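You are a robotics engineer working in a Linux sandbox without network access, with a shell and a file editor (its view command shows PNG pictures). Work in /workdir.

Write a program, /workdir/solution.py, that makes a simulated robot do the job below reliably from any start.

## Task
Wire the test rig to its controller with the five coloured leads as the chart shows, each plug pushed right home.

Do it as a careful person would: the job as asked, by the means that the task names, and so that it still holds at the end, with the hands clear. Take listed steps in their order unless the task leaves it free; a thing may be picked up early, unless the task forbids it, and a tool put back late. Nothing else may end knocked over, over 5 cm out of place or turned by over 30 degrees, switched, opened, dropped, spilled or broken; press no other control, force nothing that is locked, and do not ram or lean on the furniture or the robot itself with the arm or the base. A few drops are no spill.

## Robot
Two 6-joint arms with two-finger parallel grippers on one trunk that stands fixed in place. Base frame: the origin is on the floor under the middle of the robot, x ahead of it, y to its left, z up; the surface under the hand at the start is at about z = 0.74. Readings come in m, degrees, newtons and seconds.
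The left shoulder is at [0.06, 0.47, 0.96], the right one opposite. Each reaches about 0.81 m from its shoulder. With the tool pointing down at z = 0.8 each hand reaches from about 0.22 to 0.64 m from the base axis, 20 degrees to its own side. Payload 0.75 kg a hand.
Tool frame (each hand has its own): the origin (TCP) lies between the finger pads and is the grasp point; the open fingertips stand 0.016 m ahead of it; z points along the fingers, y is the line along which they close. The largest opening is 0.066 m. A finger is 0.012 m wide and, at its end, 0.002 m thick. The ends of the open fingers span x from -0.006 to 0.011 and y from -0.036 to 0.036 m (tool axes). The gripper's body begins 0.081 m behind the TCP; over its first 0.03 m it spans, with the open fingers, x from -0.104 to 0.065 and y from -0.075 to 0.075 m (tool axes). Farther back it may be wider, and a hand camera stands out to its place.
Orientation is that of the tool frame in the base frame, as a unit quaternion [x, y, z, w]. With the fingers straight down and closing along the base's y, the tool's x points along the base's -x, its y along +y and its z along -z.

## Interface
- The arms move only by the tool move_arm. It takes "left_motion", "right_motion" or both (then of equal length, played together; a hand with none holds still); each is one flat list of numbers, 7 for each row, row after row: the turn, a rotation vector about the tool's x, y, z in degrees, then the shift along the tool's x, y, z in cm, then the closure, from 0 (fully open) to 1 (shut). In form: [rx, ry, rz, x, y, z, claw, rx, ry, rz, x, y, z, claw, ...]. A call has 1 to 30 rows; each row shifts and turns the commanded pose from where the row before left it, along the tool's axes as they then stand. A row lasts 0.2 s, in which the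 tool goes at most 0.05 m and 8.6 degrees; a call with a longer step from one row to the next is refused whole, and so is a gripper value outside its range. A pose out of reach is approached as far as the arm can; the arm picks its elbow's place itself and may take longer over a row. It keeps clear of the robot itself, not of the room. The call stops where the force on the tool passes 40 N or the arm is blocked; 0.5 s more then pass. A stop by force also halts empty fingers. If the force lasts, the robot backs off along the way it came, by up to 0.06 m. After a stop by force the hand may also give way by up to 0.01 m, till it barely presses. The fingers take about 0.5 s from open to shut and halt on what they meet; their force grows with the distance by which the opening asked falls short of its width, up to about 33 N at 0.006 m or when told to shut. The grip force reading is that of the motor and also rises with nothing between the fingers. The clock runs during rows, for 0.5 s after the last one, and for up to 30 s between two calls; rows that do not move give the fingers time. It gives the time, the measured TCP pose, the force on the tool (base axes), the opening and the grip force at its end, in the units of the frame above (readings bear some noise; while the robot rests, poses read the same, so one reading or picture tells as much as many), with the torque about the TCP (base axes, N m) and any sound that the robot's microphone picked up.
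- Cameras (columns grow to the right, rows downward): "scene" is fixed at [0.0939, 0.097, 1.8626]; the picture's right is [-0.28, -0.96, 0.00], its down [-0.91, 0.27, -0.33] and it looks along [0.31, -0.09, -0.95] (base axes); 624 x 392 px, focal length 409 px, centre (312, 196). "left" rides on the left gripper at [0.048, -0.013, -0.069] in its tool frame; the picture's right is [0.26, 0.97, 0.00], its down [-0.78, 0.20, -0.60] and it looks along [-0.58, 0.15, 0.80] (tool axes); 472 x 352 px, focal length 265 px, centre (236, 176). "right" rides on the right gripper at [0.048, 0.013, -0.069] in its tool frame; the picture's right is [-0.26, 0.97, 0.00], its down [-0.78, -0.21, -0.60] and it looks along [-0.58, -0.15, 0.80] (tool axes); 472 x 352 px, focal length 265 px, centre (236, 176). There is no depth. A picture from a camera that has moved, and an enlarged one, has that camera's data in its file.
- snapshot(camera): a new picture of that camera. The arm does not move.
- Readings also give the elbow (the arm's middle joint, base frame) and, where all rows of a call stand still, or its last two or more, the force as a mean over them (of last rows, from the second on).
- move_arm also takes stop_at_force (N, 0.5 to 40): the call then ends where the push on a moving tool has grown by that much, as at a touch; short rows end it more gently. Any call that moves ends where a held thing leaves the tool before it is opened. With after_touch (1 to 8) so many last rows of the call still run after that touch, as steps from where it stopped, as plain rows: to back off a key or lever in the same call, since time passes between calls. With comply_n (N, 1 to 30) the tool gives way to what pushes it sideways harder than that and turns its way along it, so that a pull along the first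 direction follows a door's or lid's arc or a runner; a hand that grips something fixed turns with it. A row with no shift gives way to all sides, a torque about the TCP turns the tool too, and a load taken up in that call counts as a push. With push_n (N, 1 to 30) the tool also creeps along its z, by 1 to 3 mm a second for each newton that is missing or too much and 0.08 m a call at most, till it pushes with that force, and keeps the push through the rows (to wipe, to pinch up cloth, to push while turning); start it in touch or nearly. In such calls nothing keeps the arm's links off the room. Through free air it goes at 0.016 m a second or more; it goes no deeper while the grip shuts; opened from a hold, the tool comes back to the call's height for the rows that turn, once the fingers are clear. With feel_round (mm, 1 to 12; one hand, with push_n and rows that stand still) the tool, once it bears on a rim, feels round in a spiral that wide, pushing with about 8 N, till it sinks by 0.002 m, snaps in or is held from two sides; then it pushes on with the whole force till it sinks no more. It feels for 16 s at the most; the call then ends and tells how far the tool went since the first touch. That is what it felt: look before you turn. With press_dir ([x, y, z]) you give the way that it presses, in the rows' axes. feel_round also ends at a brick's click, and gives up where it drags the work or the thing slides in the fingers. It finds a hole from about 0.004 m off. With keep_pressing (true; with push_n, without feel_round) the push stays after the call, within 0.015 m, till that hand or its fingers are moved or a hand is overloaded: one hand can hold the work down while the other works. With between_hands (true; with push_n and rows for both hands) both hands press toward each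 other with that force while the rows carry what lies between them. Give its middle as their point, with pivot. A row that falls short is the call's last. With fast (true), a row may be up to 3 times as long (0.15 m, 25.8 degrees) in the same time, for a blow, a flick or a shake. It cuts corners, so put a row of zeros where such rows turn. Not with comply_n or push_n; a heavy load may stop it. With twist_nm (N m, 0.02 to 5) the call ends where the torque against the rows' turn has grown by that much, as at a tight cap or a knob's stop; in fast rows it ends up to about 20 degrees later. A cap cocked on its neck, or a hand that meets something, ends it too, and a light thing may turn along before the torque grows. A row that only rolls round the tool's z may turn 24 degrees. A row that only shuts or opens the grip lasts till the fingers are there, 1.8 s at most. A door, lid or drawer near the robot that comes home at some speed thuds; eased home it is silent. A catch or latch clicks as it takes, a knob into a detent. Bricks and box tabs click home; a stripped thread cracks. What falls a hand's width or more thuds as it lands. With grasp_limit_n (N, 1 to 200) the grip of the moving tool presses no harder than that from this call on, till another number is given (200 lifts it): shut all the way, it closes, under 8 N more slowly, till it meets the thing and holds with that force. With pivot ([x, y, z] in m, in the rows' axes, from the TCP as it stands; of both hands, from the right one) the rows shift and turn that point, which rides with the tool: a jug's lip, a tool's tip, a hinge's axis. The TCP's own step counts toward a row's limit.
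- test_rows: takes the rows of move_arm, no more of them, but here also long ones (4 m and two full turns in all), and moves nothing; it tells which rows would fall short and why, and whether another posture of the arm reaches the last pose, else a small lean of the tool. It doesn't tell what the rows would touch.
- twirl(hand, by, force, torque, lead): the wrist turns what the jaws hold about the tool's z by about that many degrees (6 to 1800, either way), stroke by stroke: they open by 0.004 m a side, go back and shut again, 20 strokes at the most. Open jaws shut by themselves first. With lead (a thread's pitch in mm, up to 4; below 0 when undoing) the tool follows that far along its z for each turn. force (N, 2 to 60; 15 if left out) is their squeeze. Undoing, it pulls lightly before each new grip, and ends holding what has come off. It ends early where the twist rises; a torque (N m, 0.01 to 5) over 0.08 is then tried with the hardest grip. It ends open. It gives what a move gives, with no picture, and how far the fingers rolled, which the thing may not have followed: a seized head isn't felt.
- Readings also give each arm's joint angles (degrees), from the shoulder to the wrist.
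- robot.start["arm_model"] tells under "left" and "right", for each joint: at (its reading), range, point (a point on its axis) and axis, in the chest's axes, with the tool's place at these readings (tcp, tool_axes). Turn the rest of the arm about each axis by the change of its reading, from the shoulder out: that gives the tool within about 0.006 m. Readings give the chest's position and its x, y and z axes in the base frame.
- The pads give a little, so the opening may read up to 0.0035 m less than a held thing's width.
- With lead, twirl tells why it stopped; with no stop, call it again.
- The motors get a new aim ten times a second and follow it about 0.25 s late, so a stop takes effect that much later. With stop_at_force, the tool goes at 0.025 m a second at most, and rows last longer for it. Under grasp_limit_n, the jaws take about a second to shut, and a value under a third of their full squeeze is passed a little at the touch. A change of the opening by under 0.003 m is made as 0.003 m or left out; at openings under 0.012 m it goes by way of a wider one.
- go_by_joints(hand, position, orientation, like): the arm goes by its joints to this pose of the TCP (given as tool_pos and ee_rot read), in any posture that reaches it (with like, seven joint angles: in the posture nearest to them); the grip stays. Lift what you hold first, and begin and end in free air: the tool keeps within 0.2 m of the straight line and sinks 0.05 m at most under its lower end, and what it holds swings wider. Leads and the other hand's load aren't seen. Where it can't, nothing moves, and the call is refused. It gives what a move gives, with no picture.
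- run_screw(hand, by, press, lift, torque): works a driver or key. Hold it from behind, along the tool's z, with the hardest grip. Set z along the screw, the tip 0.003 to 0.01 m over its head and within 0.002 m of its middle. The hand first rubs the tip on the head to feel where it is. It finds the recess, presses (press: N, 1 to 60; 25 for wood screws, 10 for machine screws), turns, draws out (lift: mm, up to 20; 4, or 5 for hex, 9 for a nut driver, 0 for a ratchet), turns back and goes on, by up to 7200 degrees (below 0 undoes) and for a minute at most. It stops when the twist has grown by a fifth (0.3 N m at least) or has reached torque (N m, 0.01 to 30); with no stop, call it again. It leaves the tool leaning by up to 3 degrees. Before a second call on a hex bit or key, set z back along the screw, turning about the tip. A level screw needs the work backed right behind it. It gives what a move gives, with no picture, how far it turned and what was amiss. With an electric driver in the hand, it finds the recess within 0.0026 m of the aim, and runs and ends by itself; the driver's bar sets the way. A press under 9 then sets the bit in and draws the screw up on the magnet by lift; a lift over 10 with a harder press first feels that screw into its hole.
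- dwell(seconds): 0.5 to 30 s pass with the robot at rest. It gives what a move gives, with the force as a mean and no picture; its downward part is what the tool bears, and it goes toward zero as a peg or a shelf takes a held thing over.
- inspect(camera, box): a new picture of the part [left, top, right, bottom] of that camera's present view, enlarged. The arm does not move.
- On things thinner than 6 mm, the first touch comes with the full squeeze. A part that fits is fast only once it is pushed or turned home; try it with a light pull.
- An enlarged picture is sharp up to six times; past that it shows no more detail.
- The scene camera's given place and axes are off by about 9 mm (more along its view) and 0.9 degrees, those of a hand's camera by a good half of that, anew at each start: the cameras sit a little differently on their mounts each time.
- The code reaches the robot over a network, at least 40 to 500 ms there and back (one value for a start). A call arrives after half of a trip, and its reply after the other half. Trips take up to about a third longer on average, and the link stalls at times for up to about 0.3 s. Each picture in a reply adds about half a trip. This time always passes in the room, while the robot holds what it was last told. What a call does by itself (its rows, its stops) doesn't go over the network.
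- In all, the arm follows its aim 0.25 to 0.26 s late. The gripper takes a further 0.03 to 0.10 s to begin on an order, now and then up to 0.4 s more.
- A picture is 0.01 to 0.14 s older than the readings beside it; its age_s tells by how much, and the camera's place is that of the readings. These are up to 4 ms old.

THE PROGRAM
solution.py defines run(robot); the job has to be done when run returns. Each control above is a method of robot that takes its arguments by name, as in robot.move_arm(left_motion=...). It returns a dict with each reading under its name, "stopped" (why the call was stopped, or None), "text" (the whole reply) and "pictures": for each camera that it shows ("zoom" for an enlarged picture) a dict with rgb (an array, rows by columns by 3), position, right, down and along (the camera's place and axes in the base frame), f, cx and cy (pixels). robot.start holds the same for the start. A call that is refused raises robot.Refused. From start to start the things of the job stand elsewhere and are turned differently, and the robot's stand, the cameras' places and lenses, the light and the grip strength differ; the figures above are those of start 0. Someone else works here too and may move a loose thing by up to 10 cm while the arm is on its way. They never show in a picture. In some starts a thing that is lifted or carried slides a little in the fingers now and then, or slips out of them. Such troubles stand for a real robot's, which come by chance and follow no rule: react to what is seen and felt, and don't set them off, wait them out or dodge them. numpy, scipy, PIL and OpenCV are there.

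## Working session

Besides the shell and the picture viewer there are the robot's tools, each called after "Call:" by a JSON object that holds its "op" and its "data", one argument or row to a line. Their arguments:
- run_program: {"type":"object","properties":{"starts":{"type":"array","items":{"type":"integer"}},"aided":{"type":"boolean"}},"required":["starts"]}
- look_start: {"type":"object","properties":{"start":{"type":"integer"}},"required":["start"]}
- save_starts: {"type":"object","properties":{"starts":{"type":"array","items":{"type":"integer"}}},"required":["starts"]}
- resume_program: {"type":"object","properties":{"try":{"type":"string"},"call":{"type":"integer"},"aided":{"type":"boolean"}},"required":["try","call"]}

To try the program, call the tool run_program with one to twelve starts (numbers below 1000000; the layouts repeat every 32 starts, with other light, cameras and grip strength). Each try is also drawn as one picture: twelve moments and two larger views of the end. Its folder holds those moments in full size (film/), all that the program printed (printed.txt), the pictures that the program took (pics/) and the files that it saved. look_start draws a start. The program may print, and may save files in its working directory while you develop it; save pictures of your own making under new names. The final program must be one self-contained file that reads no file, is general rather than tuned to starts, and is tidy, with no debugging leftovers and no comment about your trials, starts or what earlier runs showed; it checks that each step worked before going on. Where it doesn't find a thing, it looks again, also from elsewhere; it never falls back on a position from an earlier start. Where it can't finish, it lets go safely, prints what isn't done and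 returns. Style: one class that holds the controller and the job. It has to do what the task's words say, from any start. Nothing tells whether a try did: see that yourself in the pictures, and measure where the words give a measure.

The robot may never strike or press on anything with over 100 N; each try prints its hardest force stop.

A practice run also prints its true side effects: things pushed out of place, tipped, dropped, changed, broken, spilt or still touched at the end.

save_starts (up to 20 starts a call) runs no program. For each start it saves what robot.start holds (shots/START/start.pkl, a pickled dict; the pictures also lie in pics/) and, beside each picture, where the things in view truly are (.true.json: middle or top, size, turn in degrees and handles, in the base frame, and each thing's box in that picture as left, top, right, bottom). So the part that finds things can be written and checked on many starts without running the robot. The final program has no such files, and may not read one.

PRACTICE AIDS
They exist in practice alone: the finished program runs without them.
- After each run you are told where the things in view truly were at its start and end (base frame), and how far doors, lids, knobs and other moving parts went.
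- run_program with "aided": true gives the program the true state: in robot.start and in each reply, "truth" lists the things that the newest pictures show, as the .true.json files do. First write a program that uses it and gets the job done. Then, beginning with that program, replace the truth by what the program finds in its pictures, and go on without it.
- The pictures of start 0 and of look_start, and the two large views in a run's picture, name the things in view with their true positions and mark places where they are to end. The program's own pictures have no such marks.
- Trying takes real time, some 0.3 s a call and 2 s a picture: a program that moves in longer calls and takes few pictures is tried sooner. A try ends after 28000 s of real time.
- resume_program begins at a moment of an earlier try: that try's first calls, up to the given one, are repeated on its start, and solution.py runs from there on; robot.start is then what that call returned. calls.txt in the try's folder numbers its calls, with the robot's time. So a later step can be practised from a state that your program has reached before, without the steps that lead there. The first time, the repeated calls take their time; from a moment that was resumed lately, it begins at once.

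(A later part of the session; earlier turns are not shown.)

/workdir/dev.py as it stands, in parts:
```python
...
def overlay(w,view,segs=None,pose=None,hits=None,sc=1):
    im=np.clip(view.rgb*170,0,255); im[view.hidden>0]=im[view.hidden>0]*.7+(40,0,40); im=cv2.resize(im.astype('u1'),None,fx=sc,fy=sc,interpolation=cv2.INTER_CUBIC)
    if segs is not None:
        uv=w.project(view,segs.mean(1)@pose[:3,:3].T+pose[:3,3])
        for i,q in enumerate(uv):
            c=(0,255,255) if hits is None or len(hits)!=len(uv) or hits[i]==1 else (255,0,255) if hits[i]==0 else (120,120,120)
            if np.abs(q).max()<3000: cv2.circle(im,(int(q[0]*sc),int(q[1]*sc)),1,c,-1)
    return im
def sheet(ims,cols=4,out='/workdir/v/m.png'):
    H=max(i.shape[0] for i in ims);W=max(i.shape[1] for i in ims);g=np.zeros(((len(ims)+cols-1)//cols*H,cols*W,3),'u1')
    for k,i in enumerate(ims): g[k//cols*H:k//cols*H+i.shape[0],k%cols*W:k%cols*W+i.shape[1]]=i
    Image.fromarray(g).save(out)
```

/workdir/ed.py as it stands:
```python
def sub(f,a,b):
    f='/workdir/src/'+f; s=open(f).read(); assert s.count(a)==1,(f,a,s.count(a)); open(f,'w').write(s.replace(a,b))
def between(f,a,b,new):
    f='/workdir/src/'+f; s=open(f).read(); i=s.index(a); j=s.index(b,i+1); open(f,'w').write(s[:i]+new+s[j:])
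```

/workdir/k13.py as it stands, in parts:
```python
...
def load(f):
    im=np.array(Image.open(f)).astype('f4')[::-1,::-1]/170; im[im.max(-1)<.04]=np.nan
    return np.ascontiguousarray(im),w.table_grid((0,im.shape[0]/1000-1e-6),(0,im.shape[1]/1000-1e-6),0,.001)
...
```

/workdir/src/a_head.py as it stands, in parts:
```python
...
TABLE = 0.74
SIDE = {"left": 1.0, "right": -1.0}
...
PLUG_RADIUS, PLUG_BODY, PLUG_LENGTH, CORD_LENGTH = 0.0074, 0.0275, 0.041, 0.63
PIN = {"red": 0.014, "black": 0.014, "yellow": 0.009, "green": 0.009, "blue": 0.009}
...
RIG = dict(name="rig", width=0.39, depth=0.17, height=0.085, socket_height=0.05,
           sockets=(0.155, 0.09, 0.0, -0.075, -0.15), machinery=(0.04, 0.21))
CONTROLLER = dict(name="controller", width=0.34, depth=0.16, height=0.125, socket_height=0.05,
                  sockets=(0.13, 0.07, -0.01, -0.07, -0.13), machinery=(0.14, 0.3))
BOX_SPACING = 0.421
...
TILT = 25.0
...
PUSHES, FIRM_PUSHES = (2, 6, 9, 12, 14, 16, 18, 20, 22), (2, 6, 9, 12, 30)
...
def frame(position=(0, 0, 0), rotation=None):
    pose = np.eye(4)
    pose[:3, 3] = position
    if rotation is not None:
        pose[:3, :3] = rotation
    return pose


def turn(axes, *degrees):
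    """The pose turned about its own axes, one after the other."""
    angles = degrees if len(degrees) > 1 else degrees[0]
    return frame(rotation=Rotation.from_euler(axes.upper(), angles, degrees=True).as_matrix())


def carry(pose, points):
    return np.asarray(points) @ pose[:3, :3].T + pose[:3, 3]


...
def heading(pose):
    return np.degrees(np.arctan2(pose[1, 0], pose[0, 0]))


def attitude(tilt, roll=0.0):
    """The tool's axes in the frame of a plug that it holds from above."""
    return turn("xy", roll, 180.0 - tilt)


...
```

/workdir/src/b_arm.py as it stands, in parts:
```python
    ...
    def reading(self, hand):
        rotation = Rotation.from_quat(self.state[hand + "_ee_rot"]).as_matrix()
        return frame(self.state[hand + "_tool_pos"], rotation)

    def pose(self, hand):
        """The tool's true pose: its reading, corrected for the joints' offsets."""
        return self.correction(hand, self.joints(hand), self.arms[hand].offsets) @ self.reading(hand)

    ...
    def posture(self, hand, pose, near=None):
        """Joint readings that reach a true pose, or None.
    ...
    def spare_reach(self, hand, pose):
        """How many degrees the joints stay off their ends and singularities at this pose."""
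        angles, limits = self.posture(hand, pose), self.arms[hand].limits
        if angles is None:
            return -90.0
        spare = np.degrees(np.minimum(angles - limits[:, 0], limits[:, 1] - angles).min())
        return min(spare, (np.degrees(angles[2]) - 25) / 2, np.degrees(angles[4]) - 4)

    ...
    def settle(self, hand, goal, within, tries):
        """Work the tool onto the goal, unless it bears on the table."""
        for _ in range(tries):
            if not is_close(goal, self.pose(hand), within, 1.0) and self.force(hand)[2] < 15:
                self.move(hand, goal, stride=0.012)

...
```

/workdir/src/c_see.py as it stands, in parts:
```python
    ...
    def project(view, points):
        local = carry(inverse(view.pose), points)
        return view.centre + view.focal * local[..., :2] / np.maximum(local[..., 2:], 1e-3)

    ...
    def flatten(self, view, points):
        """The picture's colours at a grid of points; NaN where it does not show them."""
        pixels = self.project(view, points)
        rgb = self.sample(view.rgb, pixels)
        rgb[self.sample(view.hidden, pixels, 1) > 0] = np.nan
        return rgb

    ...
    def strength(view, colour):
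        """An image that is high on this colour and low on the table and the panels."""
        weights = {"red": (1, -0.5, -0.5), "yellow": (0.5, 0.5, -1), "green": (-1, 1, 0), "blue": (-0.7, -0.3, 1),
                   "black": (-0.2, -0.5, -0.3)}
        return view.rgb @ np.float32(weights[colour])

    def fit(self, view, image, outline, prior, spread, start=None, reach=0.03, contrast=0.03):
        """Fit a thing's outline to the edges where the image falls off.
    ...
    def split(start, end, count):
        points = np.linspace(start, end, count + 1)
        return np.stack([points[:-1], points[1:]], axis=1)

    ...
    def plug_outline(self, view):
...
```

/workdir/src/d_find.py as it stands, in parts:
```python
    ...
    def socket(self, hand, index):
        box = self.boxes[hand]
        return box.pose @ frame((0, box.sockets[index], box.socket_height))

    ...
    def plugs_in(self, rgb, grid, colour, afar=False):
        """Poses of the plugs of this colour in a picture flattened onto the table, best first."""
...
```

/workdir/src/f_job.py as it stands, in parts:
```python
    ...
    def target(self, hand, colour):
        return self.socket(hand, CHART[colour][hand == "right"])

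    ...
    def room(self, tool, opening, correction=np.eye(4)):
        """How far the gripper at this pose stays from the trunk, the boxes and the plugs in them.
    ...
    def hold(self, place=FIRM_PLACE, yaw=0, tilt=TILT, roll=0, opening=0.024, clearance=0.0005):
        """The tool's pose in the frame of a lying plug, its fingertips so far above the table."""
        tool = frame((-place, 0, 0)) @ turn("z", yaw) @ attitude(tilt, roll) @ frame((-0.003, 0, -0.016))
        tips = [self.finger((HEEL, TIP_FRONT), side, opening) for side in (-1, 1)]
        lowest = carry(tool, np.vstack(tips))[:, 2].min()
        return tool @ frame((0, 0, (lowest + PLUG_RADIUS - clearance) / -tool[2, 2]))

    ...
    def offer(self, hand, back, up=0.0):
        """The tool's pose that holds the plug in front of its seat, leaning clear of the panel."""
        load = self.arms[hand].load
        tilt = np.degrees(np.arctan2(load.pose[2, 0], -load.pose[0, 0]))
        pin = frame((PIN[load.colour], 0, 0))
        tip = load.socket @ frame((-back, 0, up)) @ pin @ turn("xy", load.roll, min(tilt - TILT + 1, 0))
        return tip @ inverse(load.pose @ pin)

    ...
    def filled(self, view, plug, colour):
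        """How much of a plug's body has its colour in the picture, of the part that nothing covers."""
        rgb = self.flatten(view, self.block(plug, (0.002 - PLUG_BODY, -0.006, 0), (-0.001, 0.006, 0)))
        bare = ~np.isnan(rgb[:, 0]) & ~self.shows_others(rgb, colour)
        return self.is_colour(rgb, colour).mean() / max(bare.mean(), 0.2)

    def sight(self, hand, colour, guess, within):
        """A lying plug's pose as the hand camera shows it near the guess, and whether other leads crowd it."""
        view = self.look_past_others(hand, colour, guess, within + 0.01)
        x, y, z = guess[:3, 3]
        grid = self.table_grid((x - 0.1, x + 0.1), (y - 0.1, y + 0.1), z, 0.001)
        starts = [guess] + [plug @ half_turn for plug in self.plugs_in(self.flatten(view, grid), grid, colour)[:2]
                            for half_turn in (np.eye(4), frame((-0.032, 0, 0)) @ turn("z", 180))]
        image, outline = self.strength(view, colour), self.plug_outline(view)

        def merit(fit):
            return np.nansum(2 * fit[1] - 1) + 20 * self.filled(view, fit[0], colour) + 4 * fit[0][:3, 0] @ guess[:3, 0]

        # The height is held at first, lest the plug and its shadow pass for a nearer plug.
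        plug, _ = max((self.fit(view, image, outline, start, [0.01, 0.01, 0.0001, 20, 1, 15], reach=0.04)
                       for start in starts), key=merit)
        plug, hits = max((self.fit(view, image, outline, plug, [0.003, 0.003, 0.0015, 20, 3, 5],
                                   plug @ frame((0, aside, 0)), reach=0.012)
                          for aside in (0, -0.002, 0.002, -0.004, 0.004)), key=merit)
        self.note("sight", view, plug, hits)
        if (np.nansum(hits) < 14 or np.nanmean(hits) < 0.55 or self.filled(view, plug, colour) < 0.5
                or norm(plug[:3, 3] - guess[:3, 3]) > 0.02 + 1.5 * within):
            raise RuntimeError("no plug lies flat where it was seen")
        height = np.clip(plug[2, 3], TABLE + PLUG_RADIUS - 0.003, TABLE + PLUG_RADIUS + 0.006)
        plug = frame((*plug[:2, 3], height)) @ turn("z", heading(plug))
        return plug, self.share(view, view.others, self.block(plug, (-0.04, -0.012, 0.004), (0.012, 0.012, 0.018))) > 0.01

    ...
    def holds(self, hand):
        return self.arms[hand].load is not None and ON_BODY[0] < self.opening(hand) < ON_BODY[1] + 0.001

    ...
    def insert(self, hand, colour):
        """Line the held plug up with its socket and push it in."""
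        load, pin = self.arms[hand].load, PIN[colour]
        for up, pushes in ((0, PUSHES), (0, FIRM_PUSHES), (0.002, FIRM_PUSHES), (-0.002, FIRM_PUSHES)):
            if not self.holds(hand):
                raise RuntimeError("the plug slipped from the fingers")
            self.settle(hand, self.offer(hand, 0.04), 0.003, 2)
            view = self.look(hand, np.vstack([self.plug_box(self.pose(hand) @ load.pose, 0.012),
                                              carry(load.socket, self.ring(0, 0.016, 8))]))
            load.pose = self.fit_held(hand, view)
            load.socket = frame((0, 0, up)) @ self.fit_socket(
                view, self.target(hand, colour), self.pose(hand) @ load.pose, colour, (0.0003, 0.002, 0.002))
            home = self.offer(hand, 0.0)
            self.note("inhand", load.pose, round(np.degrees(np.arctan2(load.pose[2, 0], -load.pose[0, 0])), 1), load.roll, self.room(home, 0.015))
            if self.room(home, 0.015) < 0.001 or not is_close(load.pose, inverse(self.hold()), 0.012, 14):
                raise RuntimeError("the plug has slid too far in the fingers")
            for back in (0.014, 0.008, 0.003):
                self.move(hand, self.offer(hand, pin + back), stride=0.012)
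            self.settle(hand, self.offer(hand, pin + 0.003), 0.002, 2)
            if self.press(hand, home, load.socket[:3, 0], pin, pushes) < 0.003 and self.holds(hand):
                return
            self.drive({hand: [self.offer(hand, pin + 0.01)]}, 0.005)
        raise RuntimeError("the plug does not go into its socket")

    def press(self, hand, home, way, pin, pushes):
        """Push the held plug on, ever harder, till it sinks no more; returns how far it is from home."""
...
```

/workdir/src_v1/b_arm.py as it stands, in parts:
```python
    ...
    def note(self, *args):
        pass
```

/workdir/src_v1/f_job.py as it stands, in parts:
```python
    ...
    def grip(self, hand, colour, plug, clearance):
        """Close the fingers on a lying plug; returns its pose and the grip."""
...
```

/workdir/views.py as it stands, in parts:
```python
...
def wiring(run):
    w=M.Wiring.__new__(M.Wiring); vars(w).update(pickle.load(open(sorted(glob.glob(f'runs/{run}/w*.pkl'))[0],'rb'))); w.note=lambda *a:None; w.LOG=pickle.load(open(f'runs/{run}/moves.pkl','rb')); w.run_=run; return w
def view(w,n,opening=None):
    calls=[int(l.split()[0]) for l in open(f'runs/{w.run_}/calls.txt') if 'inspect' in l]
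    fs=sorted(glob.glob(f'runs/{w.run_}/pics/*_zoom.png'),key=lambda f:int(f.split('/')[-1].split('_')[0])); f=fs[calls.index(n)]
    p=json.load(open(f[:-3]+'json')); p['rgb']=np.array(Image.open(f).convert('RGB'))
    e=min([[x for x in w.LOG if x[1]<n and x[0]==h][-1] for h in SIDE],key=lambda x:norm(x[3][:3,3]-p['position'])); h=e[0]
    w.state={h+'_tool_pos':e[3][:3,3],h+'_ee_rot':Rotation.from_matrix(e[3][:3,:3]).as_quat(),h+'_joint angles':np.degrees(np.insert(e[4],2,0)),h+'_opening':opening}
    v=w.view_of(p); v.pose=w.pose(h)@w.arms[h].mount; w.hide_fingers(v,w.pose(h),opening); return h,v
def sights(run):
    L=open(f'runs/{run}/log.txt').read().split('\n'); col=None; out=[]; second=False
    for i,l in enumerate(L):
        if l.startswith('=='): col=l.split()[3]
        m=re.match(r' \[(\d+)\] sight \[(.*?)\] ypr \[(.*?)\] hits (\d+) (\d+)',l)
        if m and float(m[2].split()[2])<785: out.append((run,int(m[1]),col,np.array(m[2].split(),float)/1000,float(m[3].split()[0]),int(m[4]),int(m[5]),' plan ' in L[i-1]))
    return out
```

```bash
cd /workdir && cat > k31.py <<'EOF'
import glob,re,numpy as np,sys,collections
rows=[]
for d in sorted(sum([glob.glob(f'runs/{r}_*') for r in sys.argv[1:]],[])):
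    if d.endswith('030_start4'): continue
    who=cur=None
    for l in open(d+'/log.txt'):
        m=re.match(r' \[(\d+)\] insert (\w+) (\w+)',l)
        if m: who=m[2],m[3]; k=0
        m=re.match(r' \[(\d+)\] held \[.*?\] ypr \[(.*?)\] hits (\d+) (\d+)',l)
        if m: held=(*map(float,m[2].split()),int(m[3]),int(m[4]))
        m=re.match(r' \[(\d+)\] inhand \[(.*?)\] (\S+) (\S+) (\S+)',l)
        if m:
            if cur and cur['seat'] is None: cur['seat']=99
            k+=1; cur=dict(d=d[5:8]+d[14:],n=int(m[1]),who=who,k=k,tilt=float(m[3]),roll=float(m[4]),room=float(m[5]),p=[],seat=None,held=held,stop=False); rows.append(cur)
        if not cur or cur['seat'] is not None: continue
        m=re.match(r' \[\d+\] press(ed)? (\d+) \[(.*?)\] \[(.*?)\]',l)
        if m: cur['p'].append((int(m[2])+bool(m[1]),*map(float,m[3].split()),*map(float,m[4].split(','))))
        if 'STOP' in l: cur['stop']=True
        m=re.match(r' \[\d+\] seat \w+ \w+ (\S+)',l)
        if m or ' lead: ' in l: cur['seat']=float(m[1]) if m and m[1]!='None' else 99
rows=[r for r in rows if len(r['p'])>1]
print(len(rows))
for r in rows:
    P=np.array(r['p'])
    if r['seat']>1.8: print(r['d'],r['n'],r['who'][0][0],r['who'][1],'try',r['k'],'tilt',r['tilt'],'roll',r['roll'],'held',r['held'],'seat',r['seat'],'stop' if r['stop'] else '',P[-1,:4],P[-1,4:],'free',P[0,4:6])
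T=collections.defaultdict(list)
for r in rows:
    P=np.array(r['p'])
    if P[-1,1]<-8 and r['seat']>1.8: continue
    far=np.where(P[:,1]<P[-1,1]-2.5)[0]
    k=len(P)-1 if P[-1,1]<-2.5 else far[-1] if len(far) else None
    if k is not None: T[r['who'][1] in('red','black'),int(np.clip(r['tilt'],21,27)//1.5)].append((P[k,0],P[0,4]-P[k,4],r['seat']>1.8))
for k in sorted(T): a=np.array(T[k]); print(k[0],k[1]*1.5,len(a),a.mean(0).round(2),a[:,1].max())
EOF
python3 k31.py 022 026 030 032 | cut -c1-200
```

```text
509
02212 112 l red try 1 tilt 22.6 roll -20.0 held (0.7, -2.3, -19.3, 40, 13) seat 99 stop [16.  -9.7 -1.7 -0.5] [-37.7   3.1   8.2] free [-9.5 -1.5]
02212 124 l red try 2 tilt 19.2 roll -20.0 held (1.1, -4.9, -19.1, 42, 13) seat 4.1  [17.  -0.8  0.2  1.1] [-36.   -0.9   3.9] free [-10.3  -2.3]
02212 431 l black try 1 tilt 25.0 roll -30.0 held (0.6, 0.4, -31.6, 52, 6) seat 5.3  [17.  -1.9  0.  -0.5] [-35.8   2.3   5.9] free [-9.   0.8]
02217 219 l red try 1 tilt 24.9 roll -0.0 held (2.1, -0.1, -2.3, 37, 0) seat 5.5 stop [14.  -3.  -0.2  0.2] [-32.8   1.9   2.2] free [-10.4   0.8]
02217 250 r red try 1 tilt 22.2 roll 10.0 held (0.1, -3.2, 8.1, 40, 2) seat 99 stop [12.  -5.  -0.   0.4] [-25.8 -17.6   1.5] free [-15.8 -16.8]
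02217 260 r red try 2 tilt 23.0 roll 10.0 held (0.2, -1.1, 7.9, 39, 4) seat 99 stop [12.  -4.4  0.4 -0.2] [-26.9 -18.2   2.4] free [-15.4 -16. ]
02217 270 r red try 3 tilt 23.4 roll 10.0 held (0.1, -0.6, 7.3, 42, 1) seat 99 stop [12.  -5.6 -0.4 -0.8] [-29.7 -20.3   1. ] free [-15.1 -16. ]
02221 177 l red try 1 tilt 24.7 roll -30.0 held (0.6, -0.1, -30.2, 41, 0) seat 99 stop [14.  -9.4  1.2 -0.7] [-38.2   2.4   7.7] free [-7.4 -0.5]
02227 275 l black try 1 tilt 24.3 roll -20.0 held (2.0, -0.9, -22.8, 45, 1) seat 99 stop [18.  -8.2 -0.5  1. ] [-36.8   0.1   5.4] free [-10.7   0.7]
02228 62 l red try 1 tilt 20.6 roll -0.0 held (1.0, -4.5, -2.3, 44, 0) seat 99 stop [14.  -5.1  0.3 -0.7] [-32.6   3.5   4.6] free [-10.2   2.2]
02241 195 r yellow try 1 tilt 25.1 roll 0.0 held (0.1, 0.2, -0.7, 46, 0) seat 3.3  [17.   1.8  0.7 -0.1] [-36.7 -10.8   2.1] free [-11.4  -7.3]
0225 281 r black try 1 tilt 21.4 roll 0.0 held (-0.5, -3.9, -1.2, 49, 4) seat 99 stop [12.  -4.7  1.1 -0.4] [-33.7 -19.7   3.1] free [-12.2 -12.3]
0225 292 r black try 2 tilt 22.0 roll 0.0 held (0.2, -1.7, -2.3, 52, 0) seat 99 stop [14.  -3.7  1.  -0.1] [-34.3 -19.2   2.4] free [-12.3 -11.8]
0227 365 r black try 1 tilt 27.7 roll 0.0 held (-0.7, 2.8, 3.1, 57, 1) seat 2.6 stop [14.  -4.9  0.  -1.4] [-20.4  -7.3   2.3] free [-13.4 -16.6]
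0228 260 r red try 1 tilt 24.3 roll 10.0 held (-0.8, -0.7, 10.6, 55, 0) seat 99  [23.  -4.1  0.4  0.5] [-29.6 -18.6  -0.7] free [-14.5 -13.9]
0228 277 r red try 2 tilt 19.5 roll 10.0 held (-1.9, -5.1, 10.1, 59, 0) seat 99  [ 10.  -12.6  -0.5   2.8] [-25.6 -18.    2.9] free [1.6 2.6]
0228 290 r red try 3 tilt 19.2 roll 10.0 held (-1.1, -5.2, 10.4, 58, 0) seat 99 stop [ 14.  -12.2  -0.9   3.1] [-31.2 -21.5   1. ] free [-3.4 -1.9]
0228 303 r red try 4 tilt 19.2 roll 10.0 held (-1.1, -4.5, 9.9, 59, 0) seat 99 stop [ 9.  -5.4  0.1  1.5] [-25.1 -18.8   2.6] free [-14.9 -15.2]
0228 332 r red try 1 tilt 25.1 roll 10.0 held (0.1, -0.1, 8.8, 42, 13) seat 3.5 stop [14.  -2.8  0.9 -0.4] [-33.6 -19.9   1.1] free [-14.4 -13.5]
02613 348 l black try 1 tilt 25.3 roll -0.0 held (0.2, -0.1, 2.2, 35, 2) seat 4.1 stop [22.   3.  -0.3  0.9] [-35.7   4.5   2. ] free [-7.4  1.3]
02648 410 l blue try 1 tilt 24.0 roll -0.0 held (-0.6, -1.5, -2.1, 41, 4) seat 5.7 stop [12.  -2.6  0.6 -0.5] [-26.2  18.5   1.2] free [-12.7  16.6]
0301001 443 r blue try 1 tilt 24.2 roll 0.0 held (0.3, -0.6, -0.8, 33, 14) seat 4.3  [17.  -1.8  0.9  0.2] [-33.7 -11.5   3.3] free [-11.1  -8.6]
0301022 328 r black try 1 tilt 24.8 roll 0.0 held (-0.3, -0.4, -2.5, 34, 5) seat 99 stop [14.  -3.4  0.  -0.3] [-31.1 -16.5   3.7] free [-10.   -9.9]
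0301022 339 r black try 2 tilt 24.3 roll 0.0 held (0.1, -0.3, -2.1, 34, 5) seat 99 stop [18.  -3.3  0.2 -0.7] [-32.8 -11.7   1.1] free [-9.8 -9.6]
0301022 352 r black try 3 tilt 24.1 roll 0.0 held (0.0, -0.0, -2.1, 33, 6) seat 99 stop [16.  -4.7 -0.1 -2.2] [-29.7 -11.3   1.8] free [-9.9 -9.8]
03011 107 l blue try 1 tilt 25.8 roll -0.0 held (0.2, 0.8, -1.2, 36, 0) seat 99  [10.  -8.  -2.3  0.7] [-21.9  13.9   2.1] free [-11.1  13.1]
03011 265 l green try 1 tilt 25.8 roll -0.0 held (0.2, 0.6, -3.3, 38, 2) seat 99 stop [20.  -3.7 -0.5  0.1] [-31.8   9.8   3.2] free [ 7.2 -7.2]
03011 413 r black try 1 tilt 24.3 roll 0.0 held (1.1, -0.7, -1.3, 35, 16) seat 99 stop [16.  -4.   0.7  0.4] [-33.7 -12.2   0.5] free [-9.3 -9.8]
03011 425 r black try 2 tilt 23.9 roll 0.0 held (1.3, -0.2, -0.4, 32, 16) seat 99 stop [16.  -3.8  0.7 -0.6] [-30.6 -12.    3.2] free [-10.7 -10.3]
03011 437 r black try 3 tilt 25.0 roll 0.0 held (-0.4, 0.6, -0.9, 33, 18) seat 99 stop [14.  -5.5  0.3 -0.7] [-27.3 -12.3  -0.5] free [-11.  -10.4]
03011 448 r black try 4 tilt 26.8 roll 0.0 held (0.9, 1.8, -0.2, 32, 15) seat 99 stop [14.  -3.5  0.4  1.2] [-30.7 -13.9   5.3] free [-10.4  -9.8]
03011 481 r black try 1 tilt 28.1 roll 0.0 held (-0.1, 3.0, 1.0, 34, 7) seat 99 stop [16.  -3.3  0.2 -0.5] [-33.1 -12.8   3.1] free [-10.1  -9.5]
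03011 493 r black try 2 tilt 28.9 roll 0.0 held (0.6, 0.6, 0.6, 30, 11) seat 6.6 stop [16.  -3.2  0.3 -0.4] [-34.9 -16.    1.8] free [-9.  -9.8]
03020 369 r black try 1 tilt 26.3 roll 0.0 held (-0.3, 1.3, 0.1, 34, 12) seat 99 stop [14.  -4.7  0.8 -0.2] [-26.3 -12.3   2.1] free [-12.4 -11.6]
03023 200 r red try 1 tilt 24.4 roll 10.0 held (-0.7, -0.7, 12.3, 45, 11) seat 99  [ 10.  -13.4   4.    0.7] [-16.   -2.3   5.6] free [-14.2 -14.6]
03023 316 l green try 1 tilt 23.5 roll -0.0 held (-0.1, -1.8, -1.2, 34, 10) seat 6.0  [23.  -0.9  0.4  1.1] [-37.1  12.   -1.3] free [-12.1   9.5]
03026 216 l red try 1 tilt 28.7 roll -20.0 held (-1.3, 3.3, -18.9, 34, 4) seat 7.0  [23.   0.9  0.5  0.5] [-33.7   1.    1.1] free [-9.7 -0.7]
03026 348 l black try 1 tilt 24.2 roll -0.0 held (0.3, -0.7, 2.5, 36, 3) seat 5.3  [17.  -1.7 -0.6  0.8] [-30.7   3.1   2. ] free [-9.6  3.5]
0322000 193 l green try 1 tilt 25.6 roll -0.0 held (-0.0, 0.5, -1.0, 37, 0) seat 99  [10.  -7.9 -3.6 -0.2] [-19.1   6.7   5.2] free [-10.3  11.7]
0322015 197 l red try 1 tilt 20.3 roll -0.0 held (1.3, -4.7, -2.3, 46, 0) seat 99 stop [14.  -6.2 -0.  -0.8] [-38.    4.9   6.5] free [-7.9  1.1]
0322015 208 l red try 2 tilt 20.5 roll -0.0 held (0.3, -3.6, -2.4, 45, 0) seat 99 stop [30.  -4.2 -0.4 -0.6] [-36.6   5.9   8. ] free [-9.4  2.6]
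0322016 88 r black try 1 tilt 17.7 roll 0.0 held (-0.6, -7.3, -1.8, 51, 3) seat 99 stop [12.  -6.4  1.4  0.8] [-27.7 -17.7   2.9] free [-14.1 -13.5]
0322016 98 r black try 2 tilt 19.3 roll 0.0 held (0.3, -4.9, -1.9, 51, 1) seat 3.1 stop [30.  -6.   1.1  0.4] [-34.4 -18.2   0.1] free [-13.1 -12.2]
0322016 384 r red try 1 tilt 21.9 roll 10.0 held (-1.4, -3.7, 11.9, 32, 14) seat 99 stop [ 9.  -6.1  1.2 -1.3] [-21.8 -16.3   0. ] free [-15.2 -16.3]
0322016 393 r red try 2 tilt 21.3 roll 10.0 held (-0.8, -2.8, 11.1, 33, 14) seat 99  [ 10.  -12.6   3.5   1.5] [-17.2  -4.3   3.7] free [-15.4 -16.1]
0322016 404 r red try 3 tilt 20.5 roll 10.0 held (-1.5, -3.4, 11.0, 34, 13) seat 99 stop [ 12.  -12.4   4.5  -1.1] [-29.2 -15.1   2.5] free [-15.6 -16.4]
0322016 414 r red try 4 tilt 19.6 roll 10.0 held (-0.9, -4.6, 11.3, 36, 11) seat 99 stop [ 12.  -12.    4.5   1. ] [-6.5  5.5  3.9] free [-14.7 -16.4]
0322017 410 r black try 1 tilt 26.2 roll 0.0 held (-0.6, 0.5, -2.8, 48, 1) seat 99  [ 10.  -12.8   2.7  -0.3] [-28.5 -13.4   4.9] free [-12.9 -10.7]
0322019 189 r red try 1 tilt 21.1 roll 10.0 held (-1.2, -3.7, 8.9, 51, 6) seat 99 stop [12.  -4.8  0.9  0.2] [-32.8 -22.    2.9] free [-15.4 -15.1]
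0322019 199 r red try 2 tilt 21.6 roll 10.0 held (-1.2, -2.6, 8.8, 55, 0) seat 99 stop [12.  -4.9  0.3  0. ] [-26.9 -15.7   0.9] free [-15.1 -14.4]
0322019 209 r red try 3 tilt 21.9 roll 10.0 held (-1.0, -2.6, 8.7, 55, 0) seat 99 stop [12.  -4.9  0.5 -2.1] [-27.3 -16.9   0.2] free [-15.7 -15.8]
0322019 219 r red try 4 tilt 22.1 roll 10.0 held (-0.8, -1.9, 8.6, 55, 0) seat 99 stop [12.  -5.5  0.2  1.3] [-25.6 -18.    0.8] free [-13.8 -14.8]
0322019 363 r black try 1 tilt 22.1 roll 0.0 held (-1.3, -2.9, -1.7, 59, 1) seat 99 stop [14.  -4.5  0.2  0.1] [-32.2 -17.6   3.4] free [-13.9 -13.1]
0322022 315 r red try 1 tilt 18.7 roll 10.0 held (-1.7, -6.1, 8.5, 39, 3) seat 99 stop [14.  -6.   0.5  0.1] [-29.3 -18.5  -1. ] free [-14.8 -15.6]
0322022 326 r red try 2 tilt 20.0 roll 10.0 held (-0.1, -4.3, 7.7, 42, 0) seat 99 stop [12.  -5.7  0.4 -0.4] [-29.6 -19.4   1.6] free [-14.7 -15.1]
0322022 336 r red try 3 tilt 20.4 roll 10.0 held (-1.0, -3.7, 7.9, 42, 0) seat 99 stop [12.  -5.7  0.6 -2.2] [-27.6 -18.6  -0.3] free [-14.2 -15.8]
0322022 346 r red try 4 tilt 21.3 roll 10.0 held (-0.9, -2.8, 7.9, 40, 0) seat 99 stop [12.  -4.6  1.3  1.9] [-23.2 -12.    5.5] free [-13.9 -15.7]
0322023 128 r red try 1 tilt 24.8 roll 20.0 held (1.1, -0.7, 18.4, 32, 11) seat 4.6 stop [12.  -2.6  0.4 -0.8] [-30.7 -23.3   2.8] free [-13.8 -16.2]
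False 21.0 13 [12.38 15.72  0.  ] 23.9
False 22.5 36 [12.28 15.08  0.03] 25.2
False 24.0 150 [11.75 14.42  0.02] 35.3
False 25.5 81 [12.12 15.    0.04] 39.0
False 27.0 3 [11.   12.83  0.  ] 16.0
True 21.0 31 [13.87 15.82  0.65] 30.1
True 22.5 21 [13.52 15.98  0.14] 25.4
True 24.0 97 [13.3  15.92  0.12] 32.3
True 25.5 54 [12.46 14.66  0.04] 32.4
True 27.0 13 [14.31 17.89  0.31] 25.9
```

```bash
cd /workdir && grep -l feel_round *.py src_v*/* | head; grep -h "feel_round" runs/*/calls.txt | head -5 | cut -c1-200; cat x10.py; cat k23.py; sed -n 60,72p runs/032_start2022/log.txt | cut -c1-150
```

```text
x4.py
src_v1/f_job.py
def run(robot):
    def show(r): print(r['stopped'],[(k,v) for k,v in r.items() if k not in('text','pictures','arm_model','stopped') and not k.startswith(('left_','chest'))]); print([l for l in r['text'].split('\n') if not l.startswith(('left_','right_','chest'))])
    show(robot.start)
    for k in range(2): show(robot.move_arm(right_motion=[0,0,0,0,0,0,1.0]))
from views import *
import sys,time,views,os
rng=np.random.default_rng(0); ims=[]; stat=[]
gain=np.array(eval(sys.argv[1]),float); runs=sys.argv[2].split(','); part=int(sys.argv[3]) if len(sys.argv)>3 else 1
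M.HUE,M.CL=eval(os.environ.get("HUE","0,0")); orig=M.Wiring.view_of
def cast(p): return orig({**p,'rgb':np.clip(p['rgb']*gain,0,255).astype('u1')})
M.Wiring.view_of=staticmethod(cast)
for run in runs:
    w=wiring(run); S=[s for s in sights(run) if s[1]<int(os.environ.get("UPTO",330))]
    for (_,n,col,p,yaw,hit,miss,second) in S[::part]:
        if p[0]<.19 or (os.environ.get("ONLY") and col!=os.environ["ONLY"]): continue
        h,v=view(w,n,.036 if second else .05); w.look=lambda *a:v; got=[]
        w.note=lambda tag,*a:got.append(a)
        z=TABLE+PLUG_RADIUS; eye=v.pose[:3,3]; q=eye+(p-eye)*(z-eye[2])/(p[2]-eye[2])
        g=frame(q+np.r_[rng.normal(0,.002 if second else .006,2),0])@turn('z',yaw+rng.normal(0,3)); t0=time.time()
        try: w.sight(h,col,g,.006 if second else .04); ok=True
        except RuntimeError: ok=False
        _,pl,hits=got[-1]; fl=w.filled(v,pl,col); stat.append((col,pl[2,3]*1000,np.nanmean(hits),norm(pl[:3,3]-p)*1000,ok,fl))
        if not ok or fl<.7 or np.nanmean(hits)<.72 or norm(pl[:3,3]-p)>.003:
            im=dev.overlay(w,v,w.plug_outline(v)(pl),pl,hits); c=w.project(v,carry(pl,(-.018,0,0))).astype(int); r=110 if second else 75
            im=cv2.resize(np.pad(im,((r,r),(r,r),(0,0)))[max(c[1],0):max(c[1],0)+2*r,max(c[0],0):max(c[0],0)+2*r],(170,170)).copy()
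            cv2.putText(im,f'{run[9:]}:{n} f{fl:.2f} {int(np.nansum(hits))}/{int(np.sum(hits==0))} {"" if ok else "X"}',(2,12),0,.4,(255,0,255),1); ims.append(im)
for c in PIN:
    a=np.array([s[1:] for s in stat if s[0]==c],float)
    if len(a): print(c,len(a),'z',np.percentile(a[:,0],[0,50,100]).round(1),'hit',np.percentile(a[:,1],[0,10,50]).round(2),'moved',np.percentile(a[:,2],[50,90,100]).round(1),'fail',int(len(a)-a[:,3].sum()),'filled',np.percentile(a[:,4],[0,10,50]).round(2))
print(len(ims))
if ims: dev.sheet(ims[:24],8,sys.argv[4] if len(sys.argv)>4 else 'v/m.png')
 [97] edge [ 413.8 -210.2  775.7] [ 425.8 -210.2  775.7] 0.036
 [100] settle [-2.6 -3.  -9.5] [-0.7  0.5 -0.1] -> [0.1 0.1 0.6] [-0.2 -0.   0.2] 1 calls F [2.6, 2.0, 3.6]
 [102] settle [12.1  0.1  0.6] [-0.2 -0.   0.2] -> [-0.7  0.4  0.6] [ 0.2  0.  -0.2] 2 calls F [-12.8, -9.5, 2.4]
 [104] sight [ 424.6 -219.8  748.8] ypr [-97.8   1.2  -0.4] hits 89 0
 [107] settle [-1.2 -2.2 -7.8] [ 0.   0.2 -0. ] -> [-1.  -0.   0.1] [-0.1  0.2  0. ] 2 calls F [0.4, -0.6, 6.8]
 [108] gripped right 0.0146
 [109] spot right [ 452.8 -165.1  747.4] -60
 [111] settle [-0.3 -3.3 -6.4] [-0.3  0.1  0.3] -> [-0.4 -0.8 -1.4] [-0.1 -0.2  0.4] 1 calls F [2.9, 3.6, 6.9]
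 [115] sight [ 421.2 -202.9  747.1] ypr [-111.6    0.9   -2.4] hits 32 0
  STOP 115 a pose is out of reach
right hand, blue lead: a pose is out of reach
 [123] loose False {'red': [(307, -434, -90), (301, 304, 90)], 'black': [(287, -354, -90), (263, 336, 90)], 'green': [(399, 478, 90), (343, -281, -98)
== [123] t=158.1 green ('left', 398.8, 478.4, 90, 'space', 94.5) ('right', 342.8, -281.4, -98, 'space', 35.29999923706055)
```

```bash
cd /workdir && cat x4.py | head -30; grep -n -B8 -A12 feel_round src_v1/f_job.py | head -70; d=runs/032_start2022; python3 mont.py 3 1 $d/o104*.jpg $d/o115*.jpg
```

```text
def run(robot):
    r,w=revive(robot,'/workdir/w10.pkl'); hand,colour='left','green'
    socket,held=w.socket_now@frame((0,0,.0005)),w.held
    def tip(): return carry(inverse(socket)@w.pose(hand)@held,(PIN[colour],0,0))
    def show(k,look=False):
        print(k,'tip',mm(tip()),dg(gap(w.pose(hand)@held,socket)[3:]),w.state[hand+'_ft_force'],w.state[hand+'_moment'],[x for x in w.state['text'].split('\n') if ':' not in x or 'sound' in x])
        if look:
            v=w.look(hand,w.plug_box(w.pose(hand)@held,.018)); h2=w.fit_held(hand,v,colour,held); print('held',None if h2 is None else mm(h2[:3,3]),[(t['centre'],t['tilt']) for t in r.truth or [] if t['name']==colour+' plug'][:1])
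    show('start')
    d=w.pose(hand)[:3,:3].T@socket[:3,0]
    for n in (10,18,26,30):
        w.state=r.move_arm(left_motion=[0,0,0,0,0,0,1]*10,push_n=n,press_dir=[float(x) for x in d],**({'feel_round':3} if n==10 else {})); show(n,True)
    print(w.state['text'][-900:])
291-                if short > PIN[colour] - 0.002:
292-                    break
293-            self.move(hand, nudge(self.pose(hand), np.r_[-0.03 * socket[:3, 0], 0, 0, 0]))
294-        raise Setback(f"the {colour} plug does not go into its socket")
295-
296-    def press(self, hand, direction, force):
297-        """Press along a direction, feeling round for the hole, till the plug sinks no more."""
298-        way = [float(value) for value in self.pose(hand)[:3, :3].T @ direction]
299:        self.play({hand: [[0.0] * 6 + [self.arms[hand].claw]] * 15}, push_n=force, press_dir=way, feel_round=3)
300-        self.arms[hand].aim = self.reading(hand)
301-
302-    def recover(self, hand):
303-        """Put down whatever the hand holds and lift it clear."""
304-        here = self.pose(hand)
305-        front = self.boxes[hand].pose[0, 3]
306-        if self.arms[hand].claw > 0.9 and self.opening(hand) > 0.003 and here[2, 3] > TABLE + 0.03:
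307-            back = frame((min(front - 0.14 - here[0, 3], 0), 0, 0)) @ here
308-            low = frame((*back[:2, 3], TABLE + 0.022)) @ turn("z", 50 * SIDE[hand]) @ attitude(TILT)
309-            self.move(hand, back, low, stride=0.02)
310-        self.let_go(hand)
311-
```

View /workdir/v/m.png

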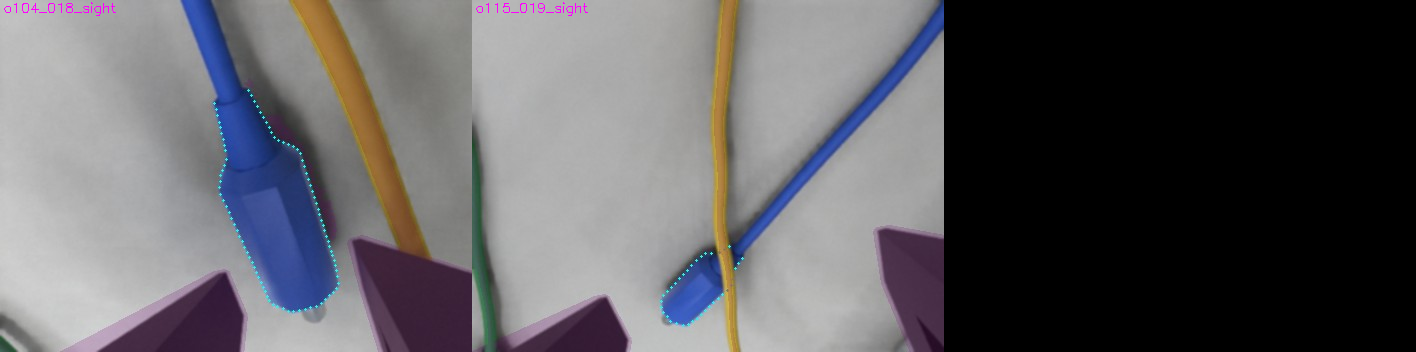

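```bash
cd /workdir && cat > k30.py <<'EOF'
from views import *
w=wiring('032_start2016')
for h,c in (('right','red'),('right','black'),('left','red'),('left','black')):
    w.plugged={(h,k):0 for k in PIN if k!=c}
    s=w.target(h,c)
    for roll in -SIDE[h]*np.arange(0,31,10):
        out=[]
        for lean in (0,-2,-4,-6,-8):
            t=s@turn('x',roll)@frame((-.016,0,0))@turn('y',-lean)@frame((.016,0,0))@w.hold(); q=w.posture(h,t)
            out.append((round(np.degrees(np.arcsin(t[0,2]))),None if q is None else round(np.degrees(q[2])),round(1000*w.room(t,.015),1)))
        print(h,c,roll,out)
EOF
python3 k30.py | sed 's/np.float64//g'
```

```text
right red 0.0 [(25, 42, (10.0)), (23, 39, (10.1)), (21, 35, (10.1)), (19, 30, (9.1)), (17, 24, (7.0))]
right red 10.0 [(25, 56, (10.0)), (23, 54, (10.1)), (21, 52, (10.1)), (19, 49, (9.1)), (17, 46, (7.0))]
right red 20.0 [(25, 66, (10.0)), (23, 65, (10.1)), (21, 63, (10.1)), (19, 61, (9.1)), (17, 59, (7.0))]
right red 30.0 [(25, 74, (8.5)), (23, 73, (7.7)), (21, 71, (7.1)), (19, 69, (6.4)), (17, 68, (5.5))]
right black 0.0 [(25, 65, (10.0)), (23, 62, (10.1)), (21, 60, (10.1)), (19, 58, (9.1)), (17, 55, (7.0))]
right black 10.0 [(25, 73, (10.0)), (23, 72, (10.1)), (21, 70, (10.1)), (19, 68, (9.1)), (17, 66, (7.0))]
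right black 20.0 [(25, 81, (10.0)), (23, 79, (10.1)), (21, 77, (10.1)), (19, 76, (9.1)), (17, 74, (7.0))]
right black 30.0 [(25, 87, (8.5)), (23, 85, (7.7)), (21, 84, (7.1)), (19, 82, (6.4)), (17, 80, (5.5))]
left red -0.0 [(25, 112, (6.4)), (23, 110, (1.3)), (21, 109, (-3.7)), (19, 107, (-8.7)), (17, 105, (-13.5))]
left red -10.0 [(25, 113, (6.4)), (23, 111, (1.3)), (21, 110, (-3.7)), (19, 108, (-8.7)), (17, 106, (-13.5))]
left red -20.0 [(25, 113, (6.4)), (23, 112, (1.3)), (21, 110, (-3.7)), (19, 108, (-8.7)), (17, 106, (-13.5))]
left red -30.0 [(25, 113, (6.4)), (23, 111, (1.3)), (21, 109, (-3.1)), (19, 108, (-4.2)), (17, 106, (-5.4))]
left black -0.0 [(25, 108, (6.4)), (23, 107, (1.3)), (21, 105, (-3.7)), (19, 103, (-8.7)), (17, 101, (-13.5))]
left black -10.0 [(25, 111, (6.4)), (23, 109, (1.3)), (21, 107, (-3.7)), (19, 106, (-8.7)), (17, 104, (-13.5))]
left black -20.0 [(25, 112, (6.4)), (23, 111, (1.3)), (21, 109, (-3.9)), (19, 107, (-9.7)), (17, 105, (-15.4))]
left black -30.0 [(25, 113, (6.4)), (23, 112, (1.3)), (21, 110, (-3.9)), (19, 108, (-9.7)), (17, 106, (-15.4))]
```

```bash
cd /workdir && cp -r src src_v6 && cat > e2.py <<'EOF'
from ed import *
sub('a_head.py','''           sockets=(0.155, 0.09, 0.0, -0.075, -0.15), machinery=(0.04, 0.21))''','''           sockets=(0.155, 0.09, 0.0, -0.075, -0.15), machinery=(0.04, 0.21), least_tilt=24.0)''')
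sub('a_head.py','''machinery=(0.14, 0.3))''','''machinery=(0.14, 0.3), least_tilt=18.0)''')
sub('b_arm.py','''        return min(spare, (np.degrees(angles[2]) - 25) / 2, np.degrees(angles[4]) - 4)''',
'''        # Long before the arm is stretched out, its friction begins to swamp the force reading.
        stretch = np.interp(np.degrees(angles[2]), (0, 33, 75), (-12.5, 4, 12))
        return min(spare, stretch, np.degrees(angles[4]) - 4)''')
sub('f_job.py','''        tip = load.socket @ frame((-back, 0, up)) @ pin @ turn("xy", load.roll, min(tilt - TILT + 1, 0))
''','''        lean = min(tilt - self.boxes[hand].least_tilt, 0)
        tip = load.socket @ frame((-back, 0, up)) @ pin @ turn("xy", load.roll, lean)
''')
sub('f_job.py','''        for up, pushes in ((0, PUSHES), (0, FIRM_PUSHES), (0.002, FIRM_PUSHES), (-0.002, FIRM_PUSHES)):''','''        for up, within in ((0, 0.002), (0, 0.001), (-0.002, 0.001), (0.002, 0.001)):''')
sub('f_job.py','''            self.settle(hand, self.offer(hand, pin + 0.003), 0.002, 2)
            if self.press(hand, home, load.socket[:3, 0], pin, pushes) < 0.003 and self.holds(hand):
''','''            self.settle(hand, self.offer(hand, pin + 0.003), within, 3)
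            # A plug that jams half way in goes on better with a new grip.
            if self.press(hand, home, load.socket[:3, 0], pin, PUSHES) < pin / 2 and self.holds(hand):
''')
between('f_job.py','''        starts = [guess] + [plug @ half_turn''','''        self.note("sight", view, plug, hits)
        if (np.nansum''','''        starts = [plug @ half_turn for plug in self.plugs_in(self.flatten(view, grid), grid, colour)[:2]
                  for half_turn in (np.eye(4), frame((-0.032, 0, 0)) @ turn("z", 180))]
        plug, hits = self.fit_lying(view, colour, [frame((x, y, z)) @ turn("z", heading(guess)), *starts])
''')
sub('f_job.py','''        plug = frame((*plug[:2, 3], height)) @ turn("z", heading(plug))
''','''        plug = frame((*plug[:2, 3], height)) @ turn("zy", heading(plug), dip(plug) if dip(plug) > 8 else 0)
''')
sub('f_job.py','''    def sight(self, hand, colour, guess, within):''','''    def fit_lying(self, view, colour, starts):
        """The best fit of a plug that lies flat or, failing that, has its tail held up by the cord."""
        image, outline, fits = self.strength(view, colour), self.plug_outline(view), []

        def merit(fit):
            plug, hits = fit
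            return (np.nansum(2 * hits - 1) + 20 * self.filled(view, plug, colour)
                    + 4 * plug[:3, 0] @ starts[0][:3, 0] - 0.5 * max(dip(plug) - 5, 0))

        for angle in (0, 12, 24, 36):
            # The height is held at first, lest the plug and its shadow pass for a nearer plug.
            plug, _ = max((self.fit(view, image, outline, start @ turn("y", angle), [0.01, 0.01, 0.0001, 20, 1, 15],
                                    reach=0.04) for start in starts), key=merit)
            fits += [self.fit(view, image, outline, plug, [0.003, 0.003, 0.0015, 20, 3, 5],
                              plug @ frame((0, aside, 0)), reach=0.012)
                     for aside in (0, -0.002, 0.002, -0.004, 0.004)]
            if np.nanmean(max(fits, key=merit)[1]) > 0.8:
                break
        return max(fits, key=merit)

    def sight(self, hand, colour, guess, within):''')
sub('a_head.py','''def attitude(''','''def dip(pose):
    return np.degrees(np.arcsin(-pose[2, 0]))


def attitude(''')
sub('f_job.py','no plug lies flat where it was seen','no plug lies where it was seen')
EOF
python3 e2.py && cat > k32.py <<'EOF'
from views import *
import sys,time
rng=np.random.default_rng(0); ims=[]; n_all=0; T=[]
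for run in sys.argv[2:]:
    w=wiring(run)
    for (_,n,col,p,yaw,hit,miss,second) in sights(run):
        if p[0]<.19 or hit/(hit+miss+1e-9)>.82 or n>800: continue
        try: h,v=view(w,n,.036 if second else .05)
        except Exception as e: continue
        w.look=lambda *a:v; got=[]; w.note=lambda tag,*a:got.append(a)
        z=TABLE+PLUG_RADIUS; eye=v.pose[:3,3]; q=eye+(p-eye)*(z-eye[2])/(p[2]-eye[2])
        g=frame(q)@turn('z',yaw); t0=time.time()
        try: w.sight(h,col,g,.006 if second else .04); ok=True
        except RuntimeError: ok=False
        T.append(time.time()-t0)
        _,pl,hits=got[-1]; n_all+=1
        if dip(pl)>8 or not ok:
            im=dev.overlay(w,v,w.plug_outline(v)(pl),pl,hits); c=w.project(v,carry(pl,(-.018,0,0))).astype(int); r=110 if second else 75
            im=cv2.resize(np.pad(im,((r,r),(r,r),(0,0)))[max(c[1],0):max(c[1],0)+2*r,max(c[0],0):max(c[0],0)+2*r],(170,170)).copy()
            cv2.putText(im,f'{run[9:]}:{n} {hit}/{miss}>{int(np.nansum(hits))}/{int(np.sum(hits==0))}',(2,12),0,.4,(255,0,255),1); cv2.putText(im,f'd{dip(pl):.0f} z{1000*pl[2,3]:.0f} {"" if ok else "X"}',(2,165),0,.45,(255,0,255),1); ims.append(im)
print(n_all,len(ims),np.max(T))
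dev.sheet(ims[:48],8,sys.argv[1])
EOF
(python3 k32.py v/m.png $(ls runs | grep -E '^032') & python3 k32.py v/m2.png $(ls runs | grep -E '^030|^026'); wait) 2>&1 | tail
```

```text
39 22 0.5807044506072998
45 3 0.5949082374572754
```

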